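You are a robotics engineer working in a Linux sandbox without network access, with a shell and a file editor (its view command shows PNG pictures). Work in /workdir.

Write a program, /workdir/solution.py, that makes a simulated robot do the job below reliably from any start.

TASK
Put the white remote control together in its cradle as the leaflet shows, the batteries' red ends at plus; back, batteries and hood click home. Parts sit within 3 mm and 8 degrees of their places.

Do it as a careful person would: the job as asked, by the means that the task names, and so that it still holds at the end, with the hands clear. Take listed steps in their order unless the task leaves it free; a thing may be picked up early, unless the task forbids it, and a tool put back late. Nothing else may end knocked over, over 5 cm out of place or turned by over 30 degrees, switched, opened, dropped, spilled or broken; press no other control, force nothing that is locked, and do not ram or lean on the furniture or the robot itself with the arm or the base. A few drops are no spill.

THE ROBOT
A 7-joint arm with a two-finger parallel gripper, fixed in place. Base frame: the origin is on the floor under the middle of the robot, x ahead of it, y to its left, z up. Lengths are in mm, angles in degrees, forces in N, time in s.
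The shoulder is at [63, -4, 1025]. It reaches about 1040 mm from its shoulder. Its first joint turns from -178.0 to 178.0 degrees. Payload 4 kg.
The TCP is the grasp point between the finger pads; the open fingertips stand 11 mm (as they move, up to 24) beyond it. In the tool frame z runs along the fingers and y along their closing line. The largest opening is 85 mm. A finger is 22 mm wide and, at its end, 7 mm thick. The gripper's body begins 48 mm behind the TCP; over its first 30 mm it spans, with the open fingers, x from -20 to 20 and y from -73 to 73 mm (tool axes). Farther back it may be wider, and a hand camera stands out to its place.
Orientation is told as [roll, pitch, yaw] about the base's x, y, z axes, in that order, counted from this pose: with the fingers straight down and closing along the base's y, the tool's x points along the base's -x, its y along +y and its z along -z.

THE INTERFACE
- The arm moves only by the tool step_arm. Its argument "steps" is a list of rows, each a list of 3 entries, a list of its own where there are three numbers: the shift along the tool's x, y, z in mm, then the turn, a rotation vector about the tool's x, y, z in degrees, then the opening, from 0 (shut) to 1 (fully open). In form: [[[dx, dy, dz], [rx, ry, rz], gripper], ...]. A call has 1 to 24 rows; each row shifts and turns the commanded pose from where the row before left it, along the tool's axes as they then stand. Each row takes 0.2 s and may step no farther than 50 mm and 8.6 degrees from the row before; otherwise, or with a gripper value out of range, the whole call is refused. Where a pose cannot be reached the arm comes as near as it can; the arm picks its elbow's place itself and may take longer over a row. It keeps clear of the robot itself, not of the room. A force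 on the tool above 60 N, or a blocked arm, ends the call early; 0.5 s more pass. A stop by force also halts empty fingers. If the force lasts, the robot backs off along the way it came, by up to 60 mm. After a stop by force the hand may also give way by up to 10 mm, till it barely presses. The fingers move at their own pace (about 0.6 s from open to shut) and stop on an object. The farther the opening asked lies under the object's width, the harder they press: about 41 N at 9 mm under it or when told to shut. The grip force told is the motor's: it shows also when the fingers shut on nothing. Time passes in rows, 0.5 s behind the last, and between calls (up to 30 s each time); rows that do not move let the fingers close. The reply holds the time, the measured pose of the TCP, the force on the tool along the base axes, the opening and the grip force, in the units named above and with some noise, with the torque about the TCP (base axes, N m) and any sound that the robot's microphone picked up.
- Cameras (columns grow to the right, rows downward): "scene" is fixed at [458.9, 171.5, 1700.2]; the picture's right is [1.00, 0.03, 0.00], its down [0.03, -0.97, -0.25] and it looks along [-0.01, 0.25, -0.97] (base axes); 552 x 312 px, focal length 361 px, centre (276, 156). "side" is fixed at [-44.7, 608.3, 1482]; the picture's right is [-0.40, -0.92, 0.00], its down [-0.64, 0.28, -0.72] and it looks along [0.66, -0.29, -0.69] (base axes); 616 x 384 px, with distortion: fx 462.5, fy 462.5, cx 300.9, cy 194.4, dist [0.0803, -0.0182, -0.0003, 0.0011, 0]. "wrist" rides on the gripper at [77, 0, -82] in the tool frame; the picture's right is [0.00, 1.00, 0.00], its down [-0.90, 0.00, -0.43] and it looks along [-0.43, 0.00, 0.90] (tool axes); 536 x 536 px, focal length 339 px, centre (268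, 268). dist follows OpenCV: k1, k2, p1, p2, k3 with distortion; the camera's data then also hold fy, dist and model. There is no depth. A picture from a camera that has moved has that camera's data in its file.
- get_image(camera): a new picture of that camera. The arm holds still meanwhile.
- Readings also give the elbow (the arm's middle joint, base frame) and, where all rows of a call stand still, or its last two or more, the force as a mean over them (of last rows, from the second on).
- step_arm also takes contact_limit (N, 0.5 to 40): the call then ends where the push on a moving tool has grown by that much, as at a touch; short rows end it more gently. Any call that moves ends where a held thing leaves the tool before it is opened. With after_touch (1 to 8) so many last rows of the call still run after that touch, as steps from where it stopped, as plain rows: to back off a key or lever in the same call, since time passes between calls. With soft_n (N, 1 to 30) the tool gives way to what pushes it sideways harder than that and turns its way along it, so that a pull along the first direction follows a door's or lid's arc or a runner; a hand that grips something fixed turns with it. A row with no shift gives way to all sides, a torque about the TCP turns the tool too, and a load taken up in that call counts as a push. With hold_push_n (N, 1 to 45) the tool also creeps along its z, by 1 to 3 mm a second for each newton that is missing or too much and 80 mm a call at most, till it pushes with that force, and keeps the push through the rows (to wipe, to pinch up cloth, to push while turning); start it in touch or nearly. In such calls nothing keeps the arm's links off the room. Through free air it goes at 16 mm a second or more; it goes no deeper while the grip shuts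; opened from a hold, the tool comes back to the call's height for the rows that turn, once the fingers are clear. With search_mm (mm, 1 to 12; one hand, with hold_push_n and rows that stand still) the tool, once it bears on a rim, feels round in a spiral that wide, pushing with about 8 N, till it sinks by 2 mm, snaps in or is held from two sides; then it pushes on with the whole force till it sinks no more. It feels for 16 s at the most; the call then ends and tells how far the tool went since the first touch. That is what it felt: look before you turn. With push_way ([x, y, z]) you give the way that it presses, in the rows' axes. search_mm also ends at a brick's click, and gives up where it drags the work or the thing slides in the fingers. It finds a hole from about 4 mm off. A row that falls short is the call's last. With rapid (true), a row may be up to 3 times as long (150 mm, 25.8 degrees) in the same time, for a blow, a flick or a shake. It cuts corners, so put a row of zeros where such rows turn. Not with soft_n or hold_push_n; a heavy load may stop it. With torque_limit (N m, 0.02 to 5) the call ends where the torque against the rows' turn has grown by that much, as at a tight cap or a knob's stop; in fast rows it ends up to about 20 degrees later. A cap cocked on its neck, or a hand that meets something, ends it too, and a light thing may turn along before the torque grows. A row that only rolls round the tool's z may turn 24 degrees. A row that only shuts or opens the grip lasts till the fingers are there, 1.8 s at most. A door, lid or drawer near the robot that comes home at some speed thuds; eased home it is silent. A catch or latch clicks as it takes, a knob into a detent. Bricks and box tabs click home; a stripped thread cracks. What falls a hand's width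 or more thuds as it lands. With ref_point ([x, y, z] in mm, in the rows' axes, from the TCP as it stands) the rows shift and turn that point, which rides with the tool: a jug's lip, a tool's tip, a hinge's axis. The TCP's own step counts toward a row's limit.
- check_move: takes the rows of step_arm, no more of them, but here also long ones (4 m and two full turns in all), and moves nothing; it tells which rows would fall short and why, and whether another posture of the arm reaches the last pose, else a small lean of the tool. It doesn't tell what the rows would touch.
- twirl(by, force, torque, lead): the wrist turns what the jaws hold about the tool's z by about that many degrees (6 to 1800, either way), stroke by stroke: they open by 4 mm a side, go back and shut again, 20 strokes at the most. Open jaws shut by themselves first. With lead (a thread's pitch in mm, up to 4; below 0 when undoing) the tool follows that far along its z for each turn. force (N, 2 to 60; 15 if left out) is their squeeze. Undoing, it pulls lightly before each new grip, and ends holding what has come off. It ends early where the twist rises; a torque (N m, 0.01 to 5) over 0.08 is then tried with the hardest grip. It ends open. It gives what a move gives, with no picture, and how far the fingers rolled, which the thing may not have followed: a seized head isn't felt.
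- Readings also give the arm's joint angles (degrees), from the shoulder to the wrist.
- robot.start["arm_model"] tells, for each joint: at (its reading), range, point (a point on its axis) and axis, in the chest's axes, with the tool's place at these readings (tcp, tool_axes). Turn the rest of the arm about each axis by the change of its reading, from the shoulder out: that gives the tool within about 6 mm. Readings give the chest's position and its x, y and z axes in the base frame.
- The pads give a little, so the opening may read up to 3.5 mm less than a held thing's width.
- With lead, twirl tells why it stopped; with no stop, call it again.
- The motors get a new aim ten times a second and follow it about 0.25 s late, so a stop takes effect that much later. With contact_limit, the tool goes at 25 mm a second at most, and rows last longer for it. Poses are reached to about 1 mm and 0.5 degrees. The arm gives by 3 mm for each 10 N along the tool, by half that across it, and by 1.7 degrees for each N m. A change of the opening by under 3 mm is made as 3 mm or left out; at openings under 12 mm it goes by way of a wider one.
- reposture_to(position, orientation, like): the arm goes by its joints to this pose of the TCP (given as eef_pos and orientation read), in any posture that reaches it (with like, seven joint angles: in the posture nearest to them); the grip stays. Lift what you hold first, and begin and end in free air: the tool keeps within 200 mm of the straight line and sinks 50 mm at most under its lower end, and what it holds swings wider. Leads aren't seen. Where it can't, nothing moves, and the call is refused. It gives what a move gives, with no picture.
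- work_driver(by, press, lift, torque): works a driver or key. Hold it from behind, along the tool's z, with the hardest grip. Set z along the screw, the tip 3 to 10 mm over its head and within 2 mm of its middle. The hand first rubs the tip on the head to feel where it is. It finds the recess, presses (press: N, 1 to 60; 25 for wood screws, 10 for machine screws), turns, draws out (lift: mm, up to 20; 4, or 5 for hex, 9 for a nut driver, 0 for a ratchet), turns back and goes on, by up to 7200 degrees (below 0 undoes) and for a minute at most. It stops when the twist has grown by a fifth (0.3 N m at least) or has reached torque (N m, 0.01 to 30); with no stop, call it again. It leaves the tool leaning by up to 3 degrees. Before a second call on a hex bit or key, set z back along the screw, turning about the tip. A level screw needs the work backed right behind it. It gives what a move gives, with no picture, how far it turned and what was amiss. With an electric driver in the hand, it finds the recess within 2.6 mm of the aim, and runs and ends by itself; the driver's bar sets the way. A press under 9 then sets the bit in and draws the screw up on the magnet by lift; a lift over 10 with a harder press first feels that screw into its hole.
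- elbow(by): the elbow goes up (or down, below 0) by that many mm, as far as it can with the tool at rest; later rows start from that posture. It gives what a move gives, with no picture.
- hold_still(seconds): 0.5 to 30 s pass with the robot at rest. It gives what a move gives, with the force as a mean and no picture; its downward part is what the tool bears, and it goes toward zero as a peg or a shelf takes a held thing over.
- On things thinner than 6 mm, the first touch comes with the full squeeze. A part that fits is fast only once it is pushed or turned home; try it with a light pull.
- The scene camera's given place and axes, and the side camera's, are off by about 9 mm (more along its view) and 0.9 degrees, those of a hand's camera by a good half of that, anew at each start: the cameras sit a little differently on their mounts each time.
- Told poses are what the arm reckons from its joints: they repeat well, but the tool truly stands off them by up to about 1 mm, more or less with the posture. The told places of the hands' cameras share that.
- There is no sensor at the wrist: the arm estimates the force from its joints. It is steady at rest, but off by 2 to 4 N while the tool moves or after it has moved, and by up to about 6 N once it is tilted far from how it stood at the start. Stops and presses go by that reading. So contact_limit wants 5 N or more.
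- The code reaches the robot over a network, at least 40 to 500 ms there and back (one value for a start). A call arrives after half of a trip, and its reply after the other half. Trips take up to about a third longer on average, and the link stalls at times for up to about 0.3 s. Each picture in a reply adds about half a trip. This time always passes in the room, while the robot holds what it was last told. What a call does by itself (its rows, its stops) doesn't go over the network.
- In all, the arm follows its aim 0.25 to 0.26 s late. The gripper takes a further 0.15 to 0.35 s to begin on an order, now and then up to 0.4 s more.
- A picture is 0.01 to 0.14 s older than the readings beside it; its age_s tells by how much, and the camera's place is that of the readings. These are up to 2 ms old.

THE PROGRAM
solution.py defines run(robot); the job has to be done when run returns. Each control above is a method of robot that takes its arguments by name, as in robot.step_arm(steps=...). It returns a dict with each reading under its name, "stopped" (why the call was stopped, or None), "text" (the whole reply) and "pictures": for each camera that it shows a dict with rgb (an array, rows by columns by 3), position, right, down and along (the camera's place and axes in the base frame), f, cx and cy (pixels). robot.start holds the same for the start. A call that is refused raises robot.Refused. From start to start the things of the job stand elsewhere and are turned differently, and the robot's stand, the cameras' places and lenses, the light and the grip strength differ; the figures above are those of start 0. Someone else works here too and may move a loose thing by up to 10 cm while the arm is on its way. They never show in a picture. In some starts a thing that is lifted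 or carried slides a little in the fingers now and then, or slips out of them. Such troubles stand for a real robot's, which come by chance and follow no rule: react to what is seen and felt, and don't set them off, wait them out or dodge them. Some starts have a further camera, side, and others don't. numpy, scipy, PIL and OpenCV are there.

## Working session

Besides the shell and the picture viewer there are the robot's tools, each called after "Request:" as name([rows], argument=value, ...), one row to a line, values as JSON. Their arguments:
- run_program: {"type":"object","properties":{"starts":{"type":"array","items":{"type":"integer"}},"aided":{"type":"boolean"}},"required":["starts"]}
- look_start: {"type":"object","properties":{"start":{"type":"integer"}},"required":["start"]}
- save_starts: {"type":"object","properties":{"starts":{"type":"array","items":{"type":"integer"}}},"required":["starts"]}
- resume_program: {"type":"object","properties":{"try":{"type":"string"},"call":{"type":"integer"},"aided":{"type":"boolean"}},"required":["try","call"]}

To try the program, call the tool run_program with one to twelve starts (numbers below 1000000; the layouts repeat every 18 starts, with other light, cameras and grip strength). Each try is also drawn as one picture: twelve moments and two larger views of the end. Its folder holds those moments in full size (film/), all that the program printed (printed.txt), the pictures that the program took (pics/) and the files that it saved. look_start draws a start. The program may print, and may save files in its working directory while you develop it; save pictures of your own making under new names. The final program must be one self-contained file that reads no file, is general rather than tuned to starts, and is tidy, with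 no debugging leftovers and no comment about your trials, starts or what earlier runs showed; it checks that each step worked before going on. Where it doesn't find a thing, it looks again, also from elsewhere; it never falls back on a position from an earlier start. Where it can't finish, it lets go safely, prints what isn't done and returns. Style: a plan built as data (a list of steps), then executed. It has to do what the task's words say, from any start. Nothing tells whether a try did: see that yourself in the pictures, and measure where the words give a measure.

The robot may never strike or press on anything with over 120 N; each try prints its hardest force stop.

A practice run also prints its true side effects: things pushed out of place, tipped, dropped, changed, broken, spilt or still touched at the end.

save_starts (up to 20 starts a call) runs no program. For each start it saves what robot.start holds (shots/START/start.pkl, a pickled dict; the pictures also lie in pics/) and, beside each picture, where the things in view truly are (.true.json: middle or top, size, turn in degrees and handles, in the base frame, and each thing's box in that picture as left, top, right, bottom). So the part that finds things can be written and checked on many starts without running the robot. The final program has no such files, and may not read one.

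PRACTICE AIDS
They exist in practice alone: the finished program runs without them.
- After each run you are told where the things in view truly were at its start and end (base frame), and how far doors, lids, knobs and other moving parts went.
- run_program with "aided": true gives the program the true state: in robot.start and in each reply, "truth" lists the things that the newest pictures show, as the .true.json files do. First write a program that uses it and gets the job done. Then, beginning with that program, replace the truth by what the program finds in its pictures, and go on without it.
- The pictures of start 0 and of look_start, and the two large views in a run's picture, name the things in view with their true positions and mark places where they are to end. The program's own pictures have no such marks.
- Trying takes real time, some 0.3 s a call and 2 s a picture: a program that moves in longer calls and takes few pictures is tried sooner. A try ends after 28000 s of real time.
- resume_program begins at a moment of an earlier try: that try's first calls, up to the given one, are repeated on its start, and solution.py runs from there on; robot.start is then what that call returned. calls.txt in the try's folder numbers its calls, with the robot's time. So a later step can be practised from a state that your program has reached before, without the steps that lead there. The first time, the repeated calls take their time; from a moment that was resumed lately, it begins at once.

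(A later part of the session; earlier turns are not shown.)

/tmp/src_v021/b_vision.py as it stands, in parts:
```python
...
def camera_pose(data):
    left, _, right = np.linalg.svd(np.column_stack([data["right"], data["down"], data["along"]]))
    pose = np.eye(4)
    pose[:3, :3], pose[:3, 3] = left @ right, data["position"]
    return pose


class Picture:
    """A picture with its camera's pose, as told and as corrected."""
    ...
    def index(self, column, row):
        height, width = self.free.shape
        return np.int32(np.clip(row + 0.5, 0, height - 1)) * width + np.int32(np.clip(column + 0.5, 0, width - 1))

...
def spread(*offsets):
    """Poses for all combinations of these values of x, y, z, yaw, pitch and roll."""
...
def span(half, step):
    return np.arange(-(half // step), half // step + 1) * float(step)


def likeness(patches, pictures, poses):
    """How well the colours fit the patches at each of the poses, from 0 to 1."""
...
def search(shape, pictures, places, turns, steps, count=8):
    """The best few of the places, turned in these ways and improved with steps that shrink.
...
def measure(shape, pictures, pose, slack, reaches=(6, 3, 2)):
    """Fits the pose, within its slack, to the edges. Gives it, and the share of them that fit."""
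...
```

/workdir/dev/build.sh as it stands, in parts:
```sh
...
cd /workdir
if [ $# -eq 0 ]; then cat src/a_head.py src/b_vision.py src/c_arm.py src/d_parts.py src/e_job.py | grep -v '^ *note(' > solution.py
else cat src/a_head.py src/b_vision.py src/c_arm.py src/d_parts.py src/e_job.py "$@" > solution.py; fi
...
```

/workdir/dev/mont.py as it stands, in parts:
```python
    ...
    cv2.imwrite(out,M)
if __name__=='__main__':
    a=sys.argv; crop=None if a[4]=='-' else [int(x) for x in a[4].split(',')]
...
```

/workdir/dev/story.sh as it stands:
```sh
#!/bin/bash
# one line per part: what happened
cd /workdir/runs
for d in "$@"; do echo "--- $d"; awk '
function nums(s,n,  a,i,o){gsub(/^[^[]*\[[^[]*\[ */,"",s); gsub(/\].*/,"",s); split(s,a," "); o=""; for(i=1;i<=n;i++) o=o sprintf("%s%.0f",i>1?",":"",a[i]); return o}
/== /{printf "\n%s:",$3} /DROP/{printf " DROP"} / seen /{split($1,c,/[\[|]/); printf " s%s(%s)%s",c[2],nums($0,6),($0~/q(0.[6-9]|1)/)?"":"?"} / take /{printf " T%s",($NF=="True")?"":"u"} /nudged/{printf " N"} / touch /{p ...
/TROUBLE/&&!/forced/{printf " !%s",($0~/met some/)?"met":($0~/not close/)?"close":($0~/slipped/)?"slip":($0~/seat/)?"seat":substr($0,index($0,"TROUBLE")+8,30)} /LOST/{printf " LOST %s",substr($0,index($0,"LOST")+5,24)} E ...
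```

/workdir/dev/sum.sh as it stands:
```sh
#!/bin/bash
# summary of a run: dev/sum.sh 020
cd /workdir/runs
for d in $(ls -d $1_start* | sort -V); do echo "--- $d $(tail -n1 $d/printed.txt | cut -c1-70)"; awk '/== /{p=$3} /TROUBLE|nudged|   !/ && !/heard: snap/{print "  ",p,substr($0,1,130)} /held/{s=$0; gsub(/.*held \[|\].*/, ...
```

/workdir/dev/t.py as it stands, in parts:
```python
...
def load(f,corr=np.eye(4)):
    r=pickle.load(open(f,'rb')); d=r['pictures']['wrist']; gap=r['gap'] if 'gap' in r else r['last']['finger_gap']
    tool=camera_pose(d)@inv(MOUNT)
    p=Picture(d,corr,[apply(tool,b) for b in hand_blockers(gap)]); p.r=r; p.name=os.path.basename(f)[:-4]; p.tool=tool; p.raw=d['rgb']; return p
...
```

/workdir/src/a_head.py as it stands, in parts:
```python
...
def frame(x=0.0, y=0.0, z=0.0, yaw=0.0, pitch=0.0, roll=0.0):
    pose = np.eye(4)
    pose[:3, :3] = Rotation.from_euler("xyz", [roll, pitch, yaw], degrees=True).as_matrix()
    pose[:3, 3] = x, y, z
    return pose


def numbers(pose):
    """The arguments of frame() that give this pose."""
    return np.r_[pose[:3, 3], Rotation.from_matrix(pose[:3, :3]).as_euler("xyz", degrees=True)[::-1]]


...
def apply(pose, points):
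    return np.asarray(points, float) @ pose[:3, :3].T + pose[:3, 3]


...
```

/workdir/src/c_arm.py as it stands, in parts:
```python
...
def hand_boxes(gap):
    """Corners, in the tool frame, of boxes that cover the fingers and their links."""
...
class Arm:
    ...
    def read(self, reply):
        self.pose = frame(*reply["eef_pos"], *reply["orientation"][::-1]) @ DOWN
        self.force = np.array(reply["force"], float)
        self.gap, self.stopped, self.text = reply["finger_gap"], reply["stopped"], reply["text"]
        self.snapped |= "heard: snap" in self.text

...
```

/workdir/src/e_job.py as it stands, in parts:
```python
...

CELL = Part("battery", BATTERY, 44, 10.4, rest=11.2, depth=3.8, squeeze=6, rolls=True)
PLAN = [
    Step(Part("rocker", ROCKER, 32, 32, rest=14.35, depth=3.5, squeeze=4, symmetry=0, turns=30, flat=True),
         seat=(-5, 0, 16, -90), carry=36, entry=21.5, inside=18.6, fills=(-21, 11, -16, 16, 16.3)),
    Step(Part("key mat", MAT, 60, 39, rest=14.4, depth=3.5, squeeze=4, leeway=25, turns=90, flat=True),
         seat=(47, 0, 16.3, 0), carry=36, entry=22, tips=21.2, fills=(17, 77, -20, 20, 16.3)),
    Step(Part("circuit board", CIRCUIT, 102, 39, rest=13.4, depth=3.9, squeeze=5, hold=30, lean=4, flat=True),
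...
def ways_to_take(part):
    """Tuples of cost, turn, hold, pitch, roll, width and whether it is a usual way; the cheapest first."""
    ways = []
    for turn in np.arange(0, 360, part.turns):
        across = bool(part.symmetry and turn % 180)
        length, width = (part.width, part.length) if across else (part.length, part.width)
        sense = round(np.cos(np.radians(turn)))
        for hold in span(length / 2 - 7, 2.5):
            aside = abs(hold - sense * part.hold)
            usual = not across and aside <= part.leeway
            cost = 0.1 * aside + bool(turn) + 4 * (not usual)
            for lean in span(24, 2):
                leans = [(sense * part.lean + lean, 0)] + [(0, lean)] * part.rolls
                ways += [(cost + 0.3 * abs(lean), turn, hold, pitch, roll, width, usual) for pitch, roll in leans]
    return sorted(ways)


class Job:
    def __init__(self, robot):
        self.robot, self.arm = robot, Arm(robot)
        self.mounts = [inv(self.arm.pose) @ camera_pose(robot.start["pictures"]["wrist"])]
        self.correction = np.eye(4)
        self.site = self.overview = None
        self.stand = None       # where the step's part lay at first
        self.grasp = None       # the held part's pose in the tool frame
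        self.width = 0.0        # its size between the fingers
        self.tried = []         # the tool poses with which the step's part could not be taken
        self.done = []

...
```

```bash
cd /workdir; dev/sum.sh 020 | cut -c1-170 | head -50; dev/sum.sh 021 | cut -c1-170 | grep -v "did not close" | head -70; sed -n 1,30p runs/022_start1006/log.txt | cut -c1-150
```

```text
--- 020_start0 The remote control is put together.
--- 020_start8 The remote control is put together.
--- 020_start9 The remote control is put together.
   key [92|118] TROUBLE the fingers met something on their way down
   circuit [168|213] held [-0.12  0.16 -1.78 -0.24 -3.26  0.06] q0.96 q0.50 q0.45
   hood [447|561] held [-1.06 -0.08  0.1  -0.11 -0.43  0.01] q0.94 q0.64 q0.45
--- 020_start10 The remote control is put together.
   rocker [59|86]    ! stopped in row 3: the held thing left the tool; the commanded pose is now the measured one [-1.4, -1.1, -1.0]
   rocker [59|86] TROUBLE the part slipped out of the fingers
--- 020_start13 The remote control is put together.
--- 020_start15 The remote control is put together.
   key [141|227] nudged [-1.  -0.4  0.1] [46.69 -0.03 41.64  0.02  0.    0.  ]
   battery [395|623] held [-1.04  0.09 -0.02  0.11  0.12  0.  ] q0.91 q0.91 q0.16
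--- 020_start16 The remote control is put together.
--- 020_start17 The remote control is put together.
--- 020_start101 The remote control is put together.
--- 020_start202 The remote control is put together.
--- 021_start1001 The remote control is put together.
--- 021_start1002 The remote control is put together.
--- 021_start1003 <run_path>.Trouble: the arm did not get there: out of reach
   rocker [83|122] held [ 1.22  0.05 -0.73 -0.    1.08  0.01] q0.65 q0.13 q0.85
   circuit [169|243]    ! out of reach, approached as far as the arm can: row 3 (row 3: joint 4 at its end (1 is at the shoulder); short [0.2
   circuit [169|243] TROUBLE the arm did not get there: out of reach
   circuit [171|247]    ! out of reach, approached as far as the arm can: row 3 (row 3: joint 4 at its end (1 is at the shoulder); short [0.8
   circuit [173|250]    ! out of reach, approached as far as the arm can: row 2 (row 2: joint 4 at its end (1 is at the shoulder); short [1.6
--- 021_start1004 The remote control is put together.
--- 021_start1005 The remote control is put together.
--- 021_start1006 The remote control is put together.
   hood [440|519] held [-0.97  0.16 -1.58 -0.01  0.11  0.04] q0.64 q0.97 q0.53
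--- 021_start1007 Stopped: it does not sit in its place. Not done: key mat, circuit boar
   key [97|116]    ! stopped in row 11: the held thing left the tool; the commanded pose is now the measured one [0.6, 1.0, 0.0]
   key [97|116] TROUBLE the part slipped out of the fingers
   key [125|150]    ! stopped in row 1: the held thing left the tool; the commanded pose is now the measured one [0.1, -0.3, 1.6]
   key [125|150] TROUBLE the part slipped out of the fingers
   key [278|327] TROUBLE the part slipped out of the fingers
--- 021_start1008 The remote control is put together.
--- 021_start1009 The remote control is put together.
   rocker [60|85]    ! stopped in row 12: the held thing left the tool; the commanded pose is now the measured one [-0.5, -1.2, 0.3]
   rocker [60|85] TROUBLE the part slipped out of the fingers
   rocker [80|111] held [-0.08  0.26 -0.14  0.   -2.21  0.01] q0.81 q0.81 q0.84
   circuit [190|254] held [ 0.05  0.27 -1.42 -0.49 -2.41  0.02] q0.98 q0.54 q0.47
   back [285|384]    ! stopped in row 9: the held thing left the tool; the commanded pose is now the measured one [-1.2, -3.1, 0.2]
   back [285|384] TROUBLE the part slipped out of the fingers
--- 021_start1010 The remote control is put together.
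--- 021_start1011 The remote control is put together.
--- 021_start1012 The remote control is put together.
[25|30] cal 7 [485.3  525.86 773.46 -45.12] [-1.16  4.66  3.62  0.4   0.16  0.26] 1.00 0.19
[30|38] cal 7 [485.3  525.85 774.09 -45.13] [-1.16  4.9   3.06  0.41  0.16  0.27] 1.00 0.23
[30|38] == rocker
[33|42]       T round blue rocker [-210.8 -105.2   10.9] yaw 0.10 tilt 0 [ 7.9 13.9]
[33|42]       T black key mat [-126.  -105.    10.9] yaw 0.10 tilt 0 [ 7.9 13.9]
[33|42]       T green circuit board [-186.3    4.4   14.9] yaw 0.10 tilt 0 [11.9 17.9]
[33|42]       T red window [139.    5.2  13.9] yaw 0.10 tilt 0 [ 7.9 19.9]
[33|42]       T back shell [123.6 -99.5  12.9] yaw 0.10 tilt 0 [ 5.9 19.9]
[33|42]       T yellow battery [203.4 -19.5  10.9] yaw 0.10 tilt 0 [ 5.9 15.9]
[33|42]       T yellow battery [203.3  30.   10.9] yaw 0.10 tilt 0 [ 5.9 15.9]
[33|42]       T white battery hood [ -31.2 -104.8    9.9] yaw 0.10 tilt 0 [ 5.9 13.9]
[33|42]       T front shell [-1.   0.6 16.9] yaw 0.10 tilt 0 [11.9 21.9]
[33|42]       T thick cradle board [ -1.6 -45.4  -8.1] yaw 0.10 tilt 0 [-34.1  18.9]
[33|42] follow [-0.14  0.37  0.05 -0.02] 1.00
[36|45] cand 0.87@[-215. -107.    5.  -90.] 0.86@[-207. -105.   17.  -90.] 0.83@[-204. -104.   22.  -90.]
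[45|56] seen [-209.84 -105.59   14.86  -90.     -0.35   -0.63] q1.00 q1.00 s1.00
[45|56] take [-0.  -0.  -3.5 -0.   0.  -0. ] 0.00 3.50 True
[51|64] grip [-0.42 -0.08  0.15  0.15  0.05  0.03] 32.00
[54|66]       T round blue rocker [-211.3 -106.4   32.9] yaw 0.20 tilt 0 [28.9 35.9]
[54|66] held [-0.54  0.17 -0.37 -0.   -0.44  0.05] q1.00 q1.00 q1.00
[54|66] DROP 0 12
[56|69] TROUBLE forced
[61|74]       T round blue rocker [-183.1  -86.5    2.9] yaw 7.20 tilt 0 [-0.1  5.9]
[61|74] cand 0.88@[-182.  -86.    5.  -90.] 0.86@[-181.  -87.    7.  -90.] 0.81@[-173.  -84.   23.  -90.]
[70|86] seen [-181.48  -85.93    6.42  -90.      0.39   -0.3 ] q1.00 q1.00 s1.00
[70|86] take [-0.   0.  -3.5 -0.   0.   0. ] 0.00 3.50 True
[75|92] TROUBLE the fingers met something on their way down
[81|99]       T round blue rocker [-162.   -49.7    2.9] yaw 8.20 tilt 0 [-0.1  5.9]
[81|99]       T black key mat [-126.5 -107.6   10.9] yaw 0.20 tilt 0 [ 7.9 13.9]
[81|99] cand 0.89@[-160.  -49.    7.  -90.] 0.89@[-161.  -49.    4.  -90.] 0.70@[-152.  -49.   23.  -90.]
```

```bash
cd /workdir; dev/story.sh 020_start9 021_start1009 020_start10 | cut -c1-300; grep -n -B12 -A12 "TROUBLE" runs/020_start9/log.txt | cut -c1-150; for d in runs/02[01]_*; do dev/story.sh $(basename $d) | awk 'NR>1{printf "%s ", $2} END{print ""}' | sed 's/s[0-9]*(/(/g'; done
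```

```text
--- 020_start9
rocker: s44(-210,-105,15,-90,0,0) s75(-5,0,16,-90,1,-0)
key: s89(-125,-105,14,0,-0,0) !met s106(-125,-105,14,0,-0,-0) s143(47,-1,16,1,-0,0)
circuit: s157(-185,5,14,0,0,-0) s197(26,0,18,-0,0,-0)
window: s212(140,4,19,-90,-0,-1) s246(82,0,26,-91,-0,-1)
back: s258(125,-100,20,0,0,0) s300(0,0,31,0,0,0)
battery: s312(205,-21,11,-0,-0,0) s343(-57,-7,30,-0,-0,0) P s359(-57,-7,24,-0,-0,0)
battery: s371(205,28,11,-0,-1,-0) s396(-57,7,29,-1,-1,0) P s408(-58,7,24,-1,-1,-0)
hood: s423(-30,-105,14,-0,-0,0) s467(-60,0,32,-0,2,-0)
--- 021_start1009
rocker: s45(-210,-105,14,-90,0,-0) !slip s71(-23,-8,22,-90,-4,-1) s110(-5,1,16,-90,1,-1)
key: s125(-125,-105,15,-0,-0,0) s152(47,0,17,-0,-0,0)
circuit: s167(-185,5,14,-0,-0,0) s218(26,-0,18,0,0,0)
window: s230(140,4,19,-90,1,-1) s256(82,0,26,-90,1,-2)
back: s268(125,-100,21,0,0,0) !slip s296(11,-7,35,3,0,-3) s346(0,0,31,-0,0,0)
battery: s358(205,30,11,0,-0,0) s382(-57,-7,30,-0,0,0) P s394(-57,-7,24,1,-1,0)
battery: s408(205,-21,11,-0,-1,-0) s442(-57,7,29,-0,-0,0) P s461(-57,7,24,0,-0,-0)
hood: s476(-30,-105,15,-0,0,0) s513(-60,0,32,-0,1,-0)
--- 020_start10
rocker: s42(-210,-105,15,-90,0,-1) !slip s73(-179,-129,6,-90,1,0) s116(-5,1,16,-90,1,-1)
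key: s131(-125,-105,14,1,0,0) s159(47,0,17,-0,0,0)
circuit: s174(-185,4,14,0,0,0) s199(26,0,18,-0,0,0)
window: s211(140,4,19,-90,-1,-2) s241(82,-0,26,-90,1,-0)
back: s253(126,-100,20,0,0,0) s292(-0,0,31,-0,0,0)
battery: s304(205,-21,11,-0,-0,0) s333(-57,-7,30,0,0,0) P s345(-57,-7,24,0,-0,-0)
battery: s360(205,29,11,-0,-0,0) s394(-57,7,29,0,1,-0) P s413(-57,6,24,1,-1,0)
hood: s428(-31,-105,14,-0,0,0) s462(-61,0,32,-0,1,0)
20-[58|75]       T round blue rocker [-5.8  0.9 31.6] yaw -13.00 tilt 1 [28.6 35.6]
21-[58|75] held [-0.23 -0.06 -0.22  0.   -0.11  0.06] q0.84 q0.84 q0.82
22-[65|82]       T round blue rocker [-5.1  0.2 17.6] yaw -13.00 tilt 1 [13.6 20.6]
23-[65|82] held [ 0.16  0.02 -0.22 -0.   -0.48 -0.01] q0.71 q0.05 q0.26
24-[65|82] over [-0.11  0.03  4.92  0.09 -0.54  0.03]
25-[66|85] down True [-0.46 -0.04  1.32  0.09 -0.54  0.03]
26-[72|93]       T round blue rocker [-5.1  0.2 12.6] yaw -12.00 tilt 0 [ 9.6 15.6]
27-[75|97] seen [ -4.76   0.22  15.71 -90.     0.99  -0.28] q1.00 q1.00 s0.99
28-[75|97] == key mat
29-[78|100] follow [-0.01  0.11  0.03  0.05] 1.00
30-[81|103] cand 0.84@[-124. -105.   14.    0.] 0.51@[-125. -106.   12. -180.] 0.37@[-138. -105.   15. -180.]
31-[89|113] seen [-125.17 -105.37   14.32    0.05   -0.01    0.14] q1.00 q1.00 s0.99
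32:[92|118] TROUBLE the fingers met something on their way down
33-[97|125] cand 0.85@[-127. -106.    7.    0.] 0.52@[-127. -106.    7. -180.] 0.37@[-142. -107.    5. -179.]
34-[106|136] seen [-125.23 -105.32   14.38    0.02   -0.     -0.06] q1.00 q1.00 s0.99
35-[122|155] grip [ 0.04 -0.07 -0.09  0.22  0.1  -0.04] 39.30
36-[125|157]       T black key mat [-124.7 -105.2   32.6] yaw -0.10 tilt 1 [28.6 36.6]
37-[125|157] held [ 0.22  0.01  0.25 -0.31 -0.29  0.42] q1.00 q0.61 q1.00
38-[128|162]       T black key mat [47.2  0.  32.6] yaw -0.10 tilt 1 [28.6 36.6]
39-[128|162] held [-0.07  0.    0.06  0.01  0.03  0.33] q1.00 q0.66 q0.39
40-[135|169]       T black key mat [47.2  0.  21.6] yaw -0.10 tilt 1 [18.6 25.6]
41-[135|169] held [ 0.01  0.02  0.02  0.07 -0.03  0.22] q1.00 q0.58 q0.20
42-[135|169] over [ 0.29 -0.17  9.    0.02 -0.08  0.27]
43-[140|176]       T black key mat [46.5 -0.7 12.6] yaw 0.90 tilt 0 [ 9.6 15.6]
44-[143|180] seen [47.31 -0.6  16.27  0.81 -0.04  0.09] q1.00 q1.00 s0.74
(-210,-105,14,-90,0,0) (-125,-105,14,-0,-0,0) (-185,5,14,0,-0,0) (140,4,20,-90,-0,-1) (125,-101,20,0,0,0) (205,-21,11,-0,-1,-0) (205,29,11,-0,-1,-0) (-30,-105,14,-0,0,0) 
(-210,-105,15,-90,0,-1) (-125,-105,14,1,0,0) (-185,4,14,0,0,0) (140,4,19,-90,-1,-2) (126,-100,20,0,0,0) (205,-21,11,-0,-0,0) (205,29,11,-0,-0,0) (-31,-105,14,-0,0,0) 
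(-210,-106,15,-90,1,0) (-125,-106,14,-0,0,0) (-185,4,14,-0,0,0) (141,5,20,-90,1,-2) (125,-100,20,-0,0,0) (205,30,11,0,-0,0) (205,-20,11,-0,-1,0) (-31,-105,14,-0,0,-0) 
(-210,-106,15,-90,0,-0) (-125,-106,14,0,-0,0) (-185,4,14,0,-0,-0) (140,4,20,-90,1,-1) (126,-100,21,0,0,0) (206,-21,10,-0,-0,0) (205,29,10,-0,-0,-0) (-30,-105,15,-0,-0,1) 
(-210,-105,14,-90,0,0) (-125,-105,14,0,0,-0) (-184,6,13,0,0,0) (140,6,19,-90,0,-2) (125,-99,20,-0,0,-0) (204,-20,11,-0,-1,0) (205,29,11,-0,-0,-0) (-30,-104,15,-0,0,0) 
(-210,-106,15,-90,0,-0) (-125,-106,14,-0,0,-0) (-185,4,14,0,0,0) (140,5,20,-90,-0,-0) (125,-100,20,0,0,0) (205,30,11,0,-1,-0) (205,-20,11,0,-1,0) (-30,-104,15,-0,-0,0) 
(-210,-105,15,-90,0,-0) (-125,-105,14,-0,-0,-0) (-185,5,14,0,0,0) (140,4,20,-90,1,-1) (125,-100,20,-0,0,0) (205,-21,11,-0,-0,0) (206,30,11,-0,-0,0) (-29,-104,15,-0,0,0) 
(-210,-105,14,-90,0,-0) (-125,-105,14,0,0,-0) (-185,5,14,-0,0,-0) (140,4,20,-90,2,-1) (125,-101,20,-0,0,0) (206,29,11,-0,-0,-0) (205,-21,11,-0,-1,0) (-30,-104,14,0,0,0) 
(-210,-105,14,-90,0,-0) (-126,-105,15,-0,0,-0) (-185,5,14,0,0,0) (140,4,19,-90,1,-2) (125,-100,20,0,0,0) (204,29,10,-0,-1,0) (205,-21,10,-0,-0,0) (-31,-104,15,-0,0,0) 
(-210,-105,15,-90,0,0) (-125,-105,14,0,-0,0) (-185,5,14,0,0,-0) (140,4,19,-90,-0,-1) (125,-100,20,0,0,0) (205,-21,11,-0,-0,0) (205,28,11,-0,-1,-0) (-30,-105,14,-0,-0,0) 
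(-210,-105,15,-90,1,-0) (-124,-105,14,0,-0,0) (-185,5,14,0,-0,0) (140,5,19,-90,1,-0) (124,-100,20,0,0,0) (205,-21,11,-0,-1,-0) (206,28,11,-0,-1,-0) (-31,-105,14,-0,-0,-0) 
(-210,-105,14,-90,1,-0) (-124,-105,15,0,0,0) (-185,5,13,0,-0,-0) (140,5,19,-90,1,-2) (124,-100,20,-0,0,0) (205,31,11,-0,-0,0) (205,-20,11,-0,-1,-0) (-30,-104,14,-0,0,0) 
(-210,-106,15,-90,1,0) (-125,-105,15,-0,0,0) !the 
(-210,-105,15,-90,0,-0) (-125,-106,15,0,-0,0) (-185,5,14,-0,0,-0) (140,4,20,-90,0,-1) (126,-100,20,0,0,0) (206,30,11,0,-1,-0) (206,-20,11,-0,-0,0) (-30,-104,14,-0,0,0) 
(-209,-106,14,-90,-0,0) (-125,-106,15,0,0,0) (-185,4,14,-0,-0,0) (141,5,20,-90,1,-0) (126,-100,21,0,0,0) (205,-20,12,-0,0,0) (205,31,11,0,-0,0) (-30,-104,15,-0,-0,0) 
(-210,-105,14,-90,0,-0) (-125,-105,14,-0,0,-0) (-185,5,14,-0,0,-0) (140,4,20,-90,-0,-1) (124,-101,20,-0,0,-0) (206,29,11,-0,-1,0) (205,-21,11,-0,0,0) (-30,-105,14,-0,0,-0) 
(-209,-106,14,-90,1,-0) (-125,-105,15,0,0,0) 
(-210,-106,14,-90,0,0) (-125,-105,14,0,-0,0) (-185,6,13,0,-0,0) (139,5,20,-90,1,-1) (124,-100,20,0,0,0) (204,-20,11,-0,-0,-0) (205,30,11,-0,-1,-0) (-30,-105,15,-0,0,0) 
(-210,-105,14,-90,0,-0) (-125,-105,15,-0,-0,0) (-185,5,14,-0,-0,0) (140,4,19,-90,1,-1) (125,-100,21,0,0,0) (205,30,11,0,-0,0) (205,-21,11,-0,-1,-0) (-30,-105,15,-0,0,0) 
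(-210,-104,14,-90,0,-0) (-125,-105,14,0,-0,0) (-184,5,14,-0,0,0) (141,5,20,-90,1,-1) (125,-100,20,0,0,0) (206,30,11,-0,-1,0) (205,-21,11,-0,-0,-0) (-30,-105,14,-0,-0,0) 
(-210,-105,14,-90,1,0) (-125,-106,14,0,-0,0) (-185,5,14,0,0,-0) (140,5,20,-90,1,0) (125,-100,20,0,0,0) (205,30,11,-0,-1,0) (205,-19,11,-0,-1,0) (-30,-104,15,-0,0,0) 
(-210,-105,14,-90,1,-1) (-125,-105,14,-0,-0,0) (-185,5,13,0,-0,0) (140,4,20,-90,0,-0) (125,-100,20,0,0,0) (205,-21,11,-0,-0,0) (206,29,10,-0,-1,-0) (-29,-104,14,-0,-0,0) 
```

```bash
cd /workdir; cp -r src /tmp/src_v022; python3 - <<'E'
import json,glob
t=json.load(open(glob.glob('shots/0/pics/*scene*.true.json')[0]))
for x in (t if isinstance(t,list) else t.get('things',t)): print({k:x[k] for k in x if k in('name','size','centre','foot_top_z')})
E
cat > /tmp/edit1.py <<'E'
import re
p='/workdir/src/e_job.py'; s=open(p).read()
def rep(a,b,n=1):
    global s
    assert s.count(a)>=1,(a,)
    s=s.replace(a,b) if n==0 else s.replace(a,b,n)
rep('''        for hold in span(length / 2 - 7, 2.5):''','''        for hold in span(max(length / 2 - 7, 0), 2.5):''')
rep('''[(0, lean)] * part.rolls''','''[(0, lean)] * (part.rolls and not across)''')
rep('''depth=3.8, squeeze=6, rolls=True)''','''depth=3.8, squeeze=6, turns=90, rolls=True)''')
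rep('''class Job:
''','''def recognise(part, pictures, guess, places):
    """The part's pose near the guess or the places, and the share of its edges that fit.
    It counts as tilted only where that fits clearly better."""
    spins, rocks = bool(part.symmetry), not part.rolls
    slack = (3, 3, 3, 4 * spins, 2, 2 * rocks)
    pose, quality = measure(part.shape, pictures, guess, slack)
    for tilt in (0, 15, 45):
        turns = spread(0, 0, 0, span(8 * spins, 4), span(tilt, 15), span(tilt * rocks, 15))
        steps = (2, 2, 2, 2 * spins, 4 * bool(tilt), 4 * bool(tilt) * rocks)
        for _, start in search(part.shape, pictures, places, turns, steps, 1):
            fit = measure(part.shape, pictures, start, slack)
            if fit[1] > quality + 0.1 * bool(tilt):
                pose, quality = fit
        if quality > 0.85:
            break
    return pose, quality


class Job:
''')
open(p,'w').write(s)
E
python3 /tmp/edit1.py
cat > dev/replay.py <<'E'
"""replays the 'seen' events of runs with the current recognise()"""
import sys,re
exec(open('dev/t.py').read()); note=lambda *a:None; exec(open('src/e_job.py').read())
def pic(f):
    r=pickle.load(open(f,'rb')); d=r['pictures']['wrist']; tool=camera_pose(d)@inv(r['mount'])
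    p=Picture(d,r['corr'],[apply(tool,b) for b in hand_boxes(r['gap'])]); p.site=r['site']; p.raw=d['rgb']; p.name=f[-8:]; p.r=r; return p
def events(d):
    ns=sorted(int(f.split('/p')[-1][:-4]) for f in glob.glob(f'runs/{d}/p*.pkl')); k=-1; cands=[]; ov=None
    for l in open(f'runs/{d}/log.txt'):
        n=int(re.match(r'\[(\d+)',l)[1])
        if '] == ' in l: k+=1; cands=[]
        elif '] cand' in l: cands=[np.array(c.split(),float) for c in re.findall(r'@\[([^\]]*)\]',l)]; ov=n
        elif '] take' in l or '] nudged' in l or '] touch' in l: cands=[]
        elif '] seen' in l:
            old=np.array(re.search(r'seen \[([^\]]*)\]',l)[1].split(),float); q=max(map(float,re.findall(r'q(\d\.\d\d)',l)))
            i=ns.index(n); c=cands.pop(0) if cands else None
            yield k,n,[f'runs/{d}/p{m:03d}.pkl' for m in ns[i-1:i+1]],c,f'runs/{d}/p{ov:03d}.pkl',old,q
def setup(k,fs,c,ov):
    ps=[pic(f) for f in fs]; S=ps[0].site; g=S@frame(*(PLAN[k].seat if c is None else c))
    way=np.array([0,0,1.]) if c is None else (g-pic(ov).camera)[:3,3]; z=numbers(inv(S)@g)[2]
    return ps,S,g,np.concatenate([frame(*way*(h-z)/way[2])@g@spread(span(9,3),span(9,3)) for h in np.arange(-31,44,3)])
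if __name__=='__main__':
  for d in sys.argv[2:]:
    for k,n,fs,c,ov,old,q0 in events(d):
        if not eval(sys.argv[1]): continue
        ps,S,g,places=setup(k,fs,c,ov); t=time.time(); part=PLAN[k].part
        T,q=recognise(part,ps,g,places); new=numbers(inv(S)@T)
        if np.abs(new-old)[:3].max()>.6 or np.abs(new-old)[3:].max()>1.5 or (q>.55)!=(q0>.55):
            print(d,n,part.name[:6],np.round(old,1),f'q{q0:.2f} ->',np.round(new,1),f'q{q:.2f} s{likeness(part.shape.patches,ps,T[None])[0]:.2f} t{time.time()-t:.1f}',flush=True)
E
(python3 dev/replay.py 'k!=3 and (q0<.9 or abs(old[4:]).max()>3) or k==3 and q0>.6' 022_start1003 022_start1004 022_start1005 > /tmp/r1.txt 2>&1 &  python3 dev/replay.py 'k!=3 and (q0<.9 or abs(old[4:]).max()>3) or k==3 and q0>.6' 022_start1006 022_start1007 022_start1010 > /tmp/r2.txt 2>&1; wait); cat /tmp/r1.txt /tmp/r2.txt | sed 's/  */ /g'
```

```text
{'name': 'round blue rocker', 'centre': [332.0, 530.0, 785.0], 'size': [32.0, 32.0, 7.0], 'foot_top_z': [782.0, 788.0]}
{'name': 'black key mat', 'centre': [392.0, 470.0, 785.0], 'size': [60.0, 39.0, 7.0], 'foot_top_z': [782.0, 788.0]}
{'name': 'green circuit board', 'centre': [428.0, 591.0, 789.0], 'size': [103.0, 39.0, 6.0], 'foot_top_z': [786.0, 792.0]}
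{'name': 'red window', 'centre': [658.0, 361.0, 788.0], 'size': [3.0, 26.0, 12.0], 'foot_top_z': [782.0, 794.0]}
{'name': 'back shell', 'centre': [573.0, 297.0, 787.0], 'size': [172.0, 48.0, 14.0], 'foot_top_z': [780.0, 794.0]}
{'name': 'yellow battery', 'centre': [686.0, 297.0, 785.0], 'size': [44.0, 10.0, 10.0], 'foot_top_z': [780.0, 790.0]}
{'name': 'yellow battery', 'centre': [721.0, 332.0, 785.0], 'size': [44.0, 10.0, 10.0], 'foot_top_z': [780.0, 790.0]}
{'name': 'white battery hood', 'centre': [460.0, 403.0, 784.0], 'size': [52.0, 48.0, 8.0], 'foot_top_z': [780.0, 788.0]}
{'name': 'thick cradle board', 'centre': [523.0, 424.0, 766.0], 'size': [500.0, 260.0, 53.0], 'foot_top_z': [740.0, 793.0]}
{'name': 'front shell', 'centre': [555.0, 456.0, 791.0], 'size': [172.0, 48.0, 10.0], 'foot_top_z': [786.0, 796.0]}
022_start1003 208 key ma [ 39.2 -1.7 23.4 9.2 0.1 -11. ] q1.00 -> [ 39.2 -1.7 23.6 -170.8 0.2 9.1] q0.57 s0.49 t1.8
022_start1003 247 key ma [ 54. 0.1 17. 1.7 -5.1 -11. ] q0.21 -> [54. -0.1 17.4 2.7 -3.8 -4.2] q0.19 s0.12 t0.4
022_start1003 933 hood [-43. -33. 18.6 3.8 -6.7 23.3] q0.23 -> [-40.6 -38.4 23.5 2.7 0.2 44.1] q1.00 s0.17 t0.6
022_start1003 940 hood [-44.1 -33.1 18.8 94.7 -28.9 -2.9] q0.34 -> [-39.2 -34.1 -0.5 92.2 -5.5 0.6] q0.23 s0.11 t2.4
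022_start1003 949 hood [ 55.6 -0.3 36.2 -178.4 8.8 -11.2] q0.27 -> [ 59.3 0.2 32.9 -179. 2.8 -3. ] q0.37 s0.28 t2.6
022_start1003 958 hood [-39.8 -35.9 18.7 -4.4 -2.4 14.9] q0.31 -> [-40.6 -38.3 23.6 2.8 0.1 44.1] q1.00 s0.17 t2.3
022_start1003 968 hood [-48.3 -33.7 7. 95. -14.1 -3.4] q0.27 -> [-40.9 -32.9 7.9 98.6 -17.7 -13.9] q0.28 s0.12 t2.3
022_start1004 403 back [ 44.6 -43.1 20.1 4.6 0.8 19. ] q0.71 -> [ 44.7 -42.4 13.3 4.8 -0.5 9.1] q0.62 s0.47 t2.1
022_start1004 809 hood [-39.9 -22.8 32.3 5.1 13. -10.9] q0.08 -> [-59.2 -22.9 -42.7 0.7 -0.1 -0.9] q0.17 s0.05 t0.8
022_start1004 815 hood [-54.4 -33.4 24.7 108. 2.3 0.5] q0.14 -> [-59.4 -21.1 -23.8 107.5 35.2 29.6] q0.29 s0.03 t1.0
022_start1005 204 key ma [ 53.5 0.5 15.8 0.4 -18.8 -2.9] q0.26 -> [53.6 -1. 16.8 2.8 -4.5 -0.7] q0.15 s0.11 t0.4
022_start1005 470 back [ 65.2 -52.8 15.5 2.8 0.9 12.6] q0.58 -> [ 64.4 -55. 20.7 2.9 1. 23.9] q1.00 s0.48 t0.5
022_start1005 507 back [-0.6 0.2 24.3 -0.1 0.8 2. ] q0.70 -> [ 0.5 0.3 25.1 -0.2 2.9 -0.8] q0.64 s0.13 t0.5
022_start1006 359 circui [25.7 -0.8 17.8 -0.8 0.6 0.6] q0.08 -> [-103. 1. 22. -0. 0.4 -0.4] q0.58 s0.14 t0.3
022_start1006 389 circui [26.1 0.5 17.7 -0.1 2.2 0. ] q0.24 -> [20. 0.2 15.9 -0.5 4.9 -0.1] q0.28 s0.15 t0.8
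022_start1006 495 window [139.4 5.5 20. -91.3 -9.1 2.3] q0.95 -> [139.4 5.1 20.3 -90. -0.2 -0.5] q0.99 s0.99 t0.1
022_start1006 541 window [135.8 7.2 18.3 -95.2 -21. 9.9] q0.80 -> [135.8 7.8 17.6 -96.4 -27.7 14.3] q0.72 s0.81 t0.5
022_start1006 583 window [136.4 7.1 14.7 -90.1 -5. 6.6] q0.67 -> [137.1 5.7 12.2 -85.9 8.9 10. ] q0.65 s0.77 t0.5
022_start1006 629 window [165. -2. 2.2 -72. -1.1 -5. ] q0.97 -> [156.3 -4.5 3.8 -72.1 0.3 -0.2] q0.71 s0.49 t0.8
022_start1006 664 back [ 8. -7.4 39.3 -0.5 2.2 5.2] q0.74 -> [ 8. -6.4 35.7 0.1 0.7 -3.6] q0.70 s0.37 t2.1
022_start1006 972 hood [-57.2 -0.5 25.2 -0.1 -0.5 7.4] q0.37 -> [-57.2 -0.3 24.7 -0.2 -0.1 5.5] q0.37 s0.14 t1.0
022_start1007 69 rocker [-132.3 -65.9 6.2 -90.3 -1.1 4.1] q1.00 -> [-132.2 -65.9 6.4 -90. 0.5 0.1] q1.00 s1.00 t0.1
022_start1007 429 circui [24.7 0. 18.2 -0. 0.1 -0. ] q0.00 -> [ -77.2 1.5 21.9 -179.7 -6.5 -0.6] q0.66 s0.29 t1.5
022_start1007 558 window [139.7 5.6 20. -91.4 -10.8 3.3] q0.92 -> [139.6 5. 20.4 -89.7 0.9 -0. ] q0.99 s1.00 t0.1
022_start1007 959 batter [ 85.8 108.3 -7.8 178.9 -8.2 0.7] q0.39 -> [ 92. 110.9 -28.2 176.9 1.5 0. ] q0.68 s0.85 t0.3
022_start1007 969 batter [ 96.6 108.3 -9.5 -1.6 -13.6 -0.5] q0.31 -> [102.7 110.3 -29.3 -2.2 -0.8 0. ] q0.92 s0.93 t0.1
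022_start1007 976 batter [ 88.5 104.2 14.9 1.7 27.4 4.1] q0.35 -> [102.7 110.3 -29.2 -2.3 -0.2 0. ] q0.91 s0.90 t0.1
022_start1007 988 batter [ 86.1 108.5 -9.8 178.9 -7.8 0.8] q0.42 -> [ 91.9 110.3 -28.7 179.8 2. 0. ] q0.58 s0.93 t0.3
022_start1007 998 batter [ 98.9 108. -8.1 -1.6 1.8 -0.1] q0.38 -> [102.5 110.3 -28.6 -2.2 0.2 0. ] q0.95 s0.93 t0.1
022_start1007 1008 batter [ 86.5 108.5 -11. 178.8 -6.6 1. ] q0.44 -> [ 92.3 109.6 -30.1 -179.4 2.6 0. ] q0.62 s0.96 t0.4
022_start1007 1058 hood [ 55.7 -0.3 32.3 -179.9 1.2 -4.2] q0.38 -> [ 59.8 0.2 31.9 -179.8 1.8 -0.4] q0.46 s0.26 t2.2
022_start1010 79 rocker [-37.2 -9.8 23.1 -89.9 -17.4 0. ] q1.00 -> [-37.2 -9.9 23.1 -90. -12.6 -1.5] q0.88 s1.00 t0.1
022_start1010 1142 hood [-55.9 6.6 16. -0.8 3. 17.6] q0.30 -> [-55.6 8.5 16.4 -0. -0.4 7.8] q0.34 s0.16 t2.3
```

```bash
cd /workdir; python3 - <<'E'
import glob,re,numpy as np,collections
D=collections.defaultdict(list)
for f in glob.glob('runs/02[01]_*/log.txt'):
    k=-1
    for l in open(f):
        if '] == ' in l: k+=1; name=l.split('== ')[1].strip()
        if '] seen' in l:
            p=np.array(re.search(r'seen \[([^\]]*)\]',l)[1].split(),float); q=max(map(float,re.findall(r'q(\d\.\d\d)',l))); s=float(re.search(r' s(\d\.\d\d)',l)[1])
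            D[(k,name,'seat' if abs(p[0])<90 and abs(p[1])<25 else 'stand')].append((q,s))
for k in sorted(D): a=np.array(D[k]); print(k,len(a),'q',np.sort(a[:,0])[:3],np.median(a[:,0]),'s',np.sort(a[:,1])[:3],np.median(a[:,1]))
E
cat > /tmp/h.py <<'E'
import sys; sys.argv=['x','0']
exec(open('dev/replay.py').read())
cases=[('022_start1004',403),('022_start1005',470),('022_start1006',664),('022_start1006',684),('022_start1003',460),('022_start1007',699),('022_start1010',79),('022_start1003',79),('022_start1007',1067),('022_start1010',161),('022_start1010',263),('022_start1006',854),('022_start1003',933)]
def rec2(part,pictures,guess,places):
    spins, rocks = bool(part.symmetry), not part.rolls
    pose, quality = measure(part.shape, pictures, guess, (3, 3, 3, 4 * spins, 2, 2 * rocks))
    for tilt in (0, 15, 45):
        turns = spread(0, 0, 0, span(8 * spins, 4), span(tilt, 15), span(tilt * rocks, 15))
        steps = (2, 2, 2, 2 * spins, 4 * bool(tilt), 4 * bool(tilt) * rocks)
        lean=10 if tilt else 2
        for _, start in search(part.shape, pictures, places, turns, steps, 1):
            for _ in range(2):
                start,fit = measure(part.shape, pictures, start, (3,3,3+4*bool(tilt),4*spins,lean,lean*rocks))
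            if fit > quality + 0.07 * bool(tilt):
                pose, quality = start,fit
        if quality > 0.9:
            break
    return pose, quality
for d,m in cases:
    for k,n,fs,c,ov,old,q0 in events(d):
        if n!=m: continue
        ps,S,g,places=setup(k,fs,c,ov); part=PLAN[k].part
        tr=[t for t in ps[0].r['truth'] if part.name.split()[-1] in t['name'] and ('hood' in part.name)==('hood' in t['name'])]
        tr=min(tr,key=lambda t:norm(t['centre']-g[:3,3]))
        print(d,n,part.name,'truth',np.round(apply(inv(S),tr['centre'])),tr['tilt'],'old',np.round(old),q0)
        for f in (recognise,rec2):
            T,q=f(part,ps,g,places); print('    ',np.round(numbers(inv(S)@T),1),f'q{q:.2f} s{likeness(part.shape.patches,ps,T[None])[0]:.2f}')
E
python3 /tmp/h.py | sed 's/  */ /g'
```

```text
(0, 'rocker', 'seat') 23 q [1. 1. 1.] 1.0 s [0.99 0.99 1.  ] 1.0
(0, 'rocker', 'stand') 23 q [1. 1. 1.] 1.0 s [1. 1. 1.] 1.0
(1, 'key mat', 'seat') 33 q [1. 1. 1.] 1.0 s [0.71 0.71 0.72] 0.74
(1, 'key mat', 'stand') 23 q [1. 1. 1.] 1.0 s [0.99 0.99 0.99] 0.99
(2, 'circuit board', 'seat') 20 q [0.93 0.94 0.94] 0.95 s [0.93 0.94 0.94] 0.95
(2, 'circuit board', 'stand') 22 q [0.97 0.97 0.97] 0.98 s [0.98 0.98 0.98] 0.98
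(3, 'window', 'seat') 20 q [0.83 0.84 0.85] 0.93 s [0.92 0.95 0.95] 0.98
(3, 'window', 'stand') 20 q [0.94 0.96 0.97] 1.0 s [0.98 0.98 0.98] 0.995
(4, 'back', 'seat') 21 q [1. 1. 1.] 1.0 s [0.4  0.8  0.81] 0.82
(4, 'back', 'stand') 20 q [1. 1. 1.] 1.0 s [0.79 0.8  0.81] 0.82
(5, 'battery', 'seat') 40 q [0.84 0.85 0.85] 0.925 s [0.94 0.99 0.99] 0.99
(5, 'battery', 'stand') 20 q [0.96 0.96 0.97] 0.98 s [0.94 0.94 0.95] 0.99
(6, 'battery', 'seat') 40 q [0.82 0.83 0.83] 0.915 s [0.63 0.69 0.71] 0.9099999999999999
(6, 'battery', 'stand') 20 q [0.96 0.96 0.96] 0.98 s [0.93 0.95 0.97] 0.985
(7, 'hood', 'seat') 20 q [0.98 0.99 0.99] 1.0 s [0.47 0.47 0.47] 0.47
(7, 'hood', 'stand') 20 q [1. 1. 1.] 1.0 s [0.96 0.96 0.96] 0.97
022_start1004 403 back truth [ 44. -42. 14.] 27 old [ 45. -43. 20. 5. 1. 19.] 0.71
 [ 44.7 -42.4 13.3 4.8 -0.5 9.1] q0.62 s0.47
 [ 44.4 -45.5 21.5 5. 0.1 27. ] q1.00 s0.37
022_start1005 470 back truth [ 64. -52. 13.] 24 old [ 65. -53. 15. 3. 1. 13.] 0.58
 [ 64.4 -55. 20.7 2.9 1. 23.9] q1.00 s0.48
 [ 64.4 -55. 20.7 2.9 1. 24. ] q1.00 s0.48
022_start1006 664 back truth [ 7. -8. 27.] 3 old [ 8. -7. 39. -1. 2. 5.] 0.74
 [ 8. -6.4 35.7 0.1 0.7 -3.6] q0.70 s0.37
 [ 8. -7.3 34.1 -0.3 1.4 -2.6] q1.00 s0.37
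022_start1006 684 back truth [ 7. -2. 26.] 1 old [ 8. -2. 33. -2. -0. -0.] 1.0
 [ 8.4 -1.6 32.7 -1.5 -0.5 -0. ] q1.00 s0.72
 [ 8.4 -1.6 32.7 -1.5 -0.5 -0. ] q1.00 s0.72
022_start1003 460 back truth [115. -90. 11.] 10 old [115. -89. 19. -0. 3. -9.] 1.0
 [115.5 -88.7 19. -0.3 3.3 -9.1] q1.00 s0.80
 [115.5 -88.6 19. -0.3 3.3 -9.5] q1.00 s0.80
022_start1007 699 back truth [ 82. -64. 10.] 11 old [ 83. -63. 17. 2. 1. -11.] 1.0
 [ 83.4 -62.9 17.3 2.2 1.3 -11.3] q1.00 s0.76
 [ 83.4 -62.9 17.3 2.2 1.3 -11.3] q1.00 s0.76
022_start1010 79 rocker truth [-37. -11. 21.] 19 old [-37. -10. 23. -90. -17. 0.] 1.0
 [-37.2 -9.9 23.1 -90. -12.6 -1.5] q0.88 s1.00
 [-37.2 -9.7 23.1 -89.8 -18.7 -0.2] q1.00 s0.99
022_start1003 79 rocker truth [-156. -74. 7.] 26 old [-156. -72. 11. -90. -25. 4.] 0.99
 [-156.4 -72.3 10.8 -90.3 -25.4 4.6] q1.00 s1.00
 [-156.4 -72.2 10.8 -90.3 -26.3 5.2] q1.00 s0.99
022_start1007 1067 hood truth [-55. -16. 31.] 20 old [-58. -17. 35. -0. -1. 19.] 0.66
 [-58. -17.3 35.5 -0.2 -0.9 19.5] q0.66 s0.29
 [-57.9 -17. 35.6 -0.5 0.1 18.4] q0.67 s0.26
022_start1010 161 key mat truth [-67. -69. 11.] 19 old [-68. -67. 14. 0. -9. -17.] 1.0
 [-68.4 -67.2 13.9 0.4 -8.6 -16.5] q1.00 s0.96
 [-68.5 -67.2 14. 0.5 -8.8 -17.2] q1.00 s0.96
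022_start1010 263 circuit board truth [-104. 3. 20.] 19 old [-103. 2. 18. 0. -19. 0.] 0.85
 [-103.4 2.5 18.1 0.1 -18.2 0. ] q0.84 s0.81
 [-103.4 2.5 18.1 0.1 -18.5 0.2] q0.85 s0.81
022_start1006 854 battery truth [-48. 8. 32.] 30 old [-47. 8. 32. 5. -21. -0.] 0.98
 [-46.8 8.4 31.7 4.6 -20.4 -0. ] q0.98 s0.74
 [-46.7 8.5 32. 4.9 -21.7 -0.1] q0.98 s0.74
022_start1003 933 hood truth [-41. -36. 19.] 45 old [-43. -33. 19. 4. -7. 23.] 0.23
 [-40.6 -38.4 23.5 2.7 0.2 44.1] q1.00 s0.17
 [-40.6 -38.6 23.2 2.8 0.1 44.5] q1.00 s0.18
```

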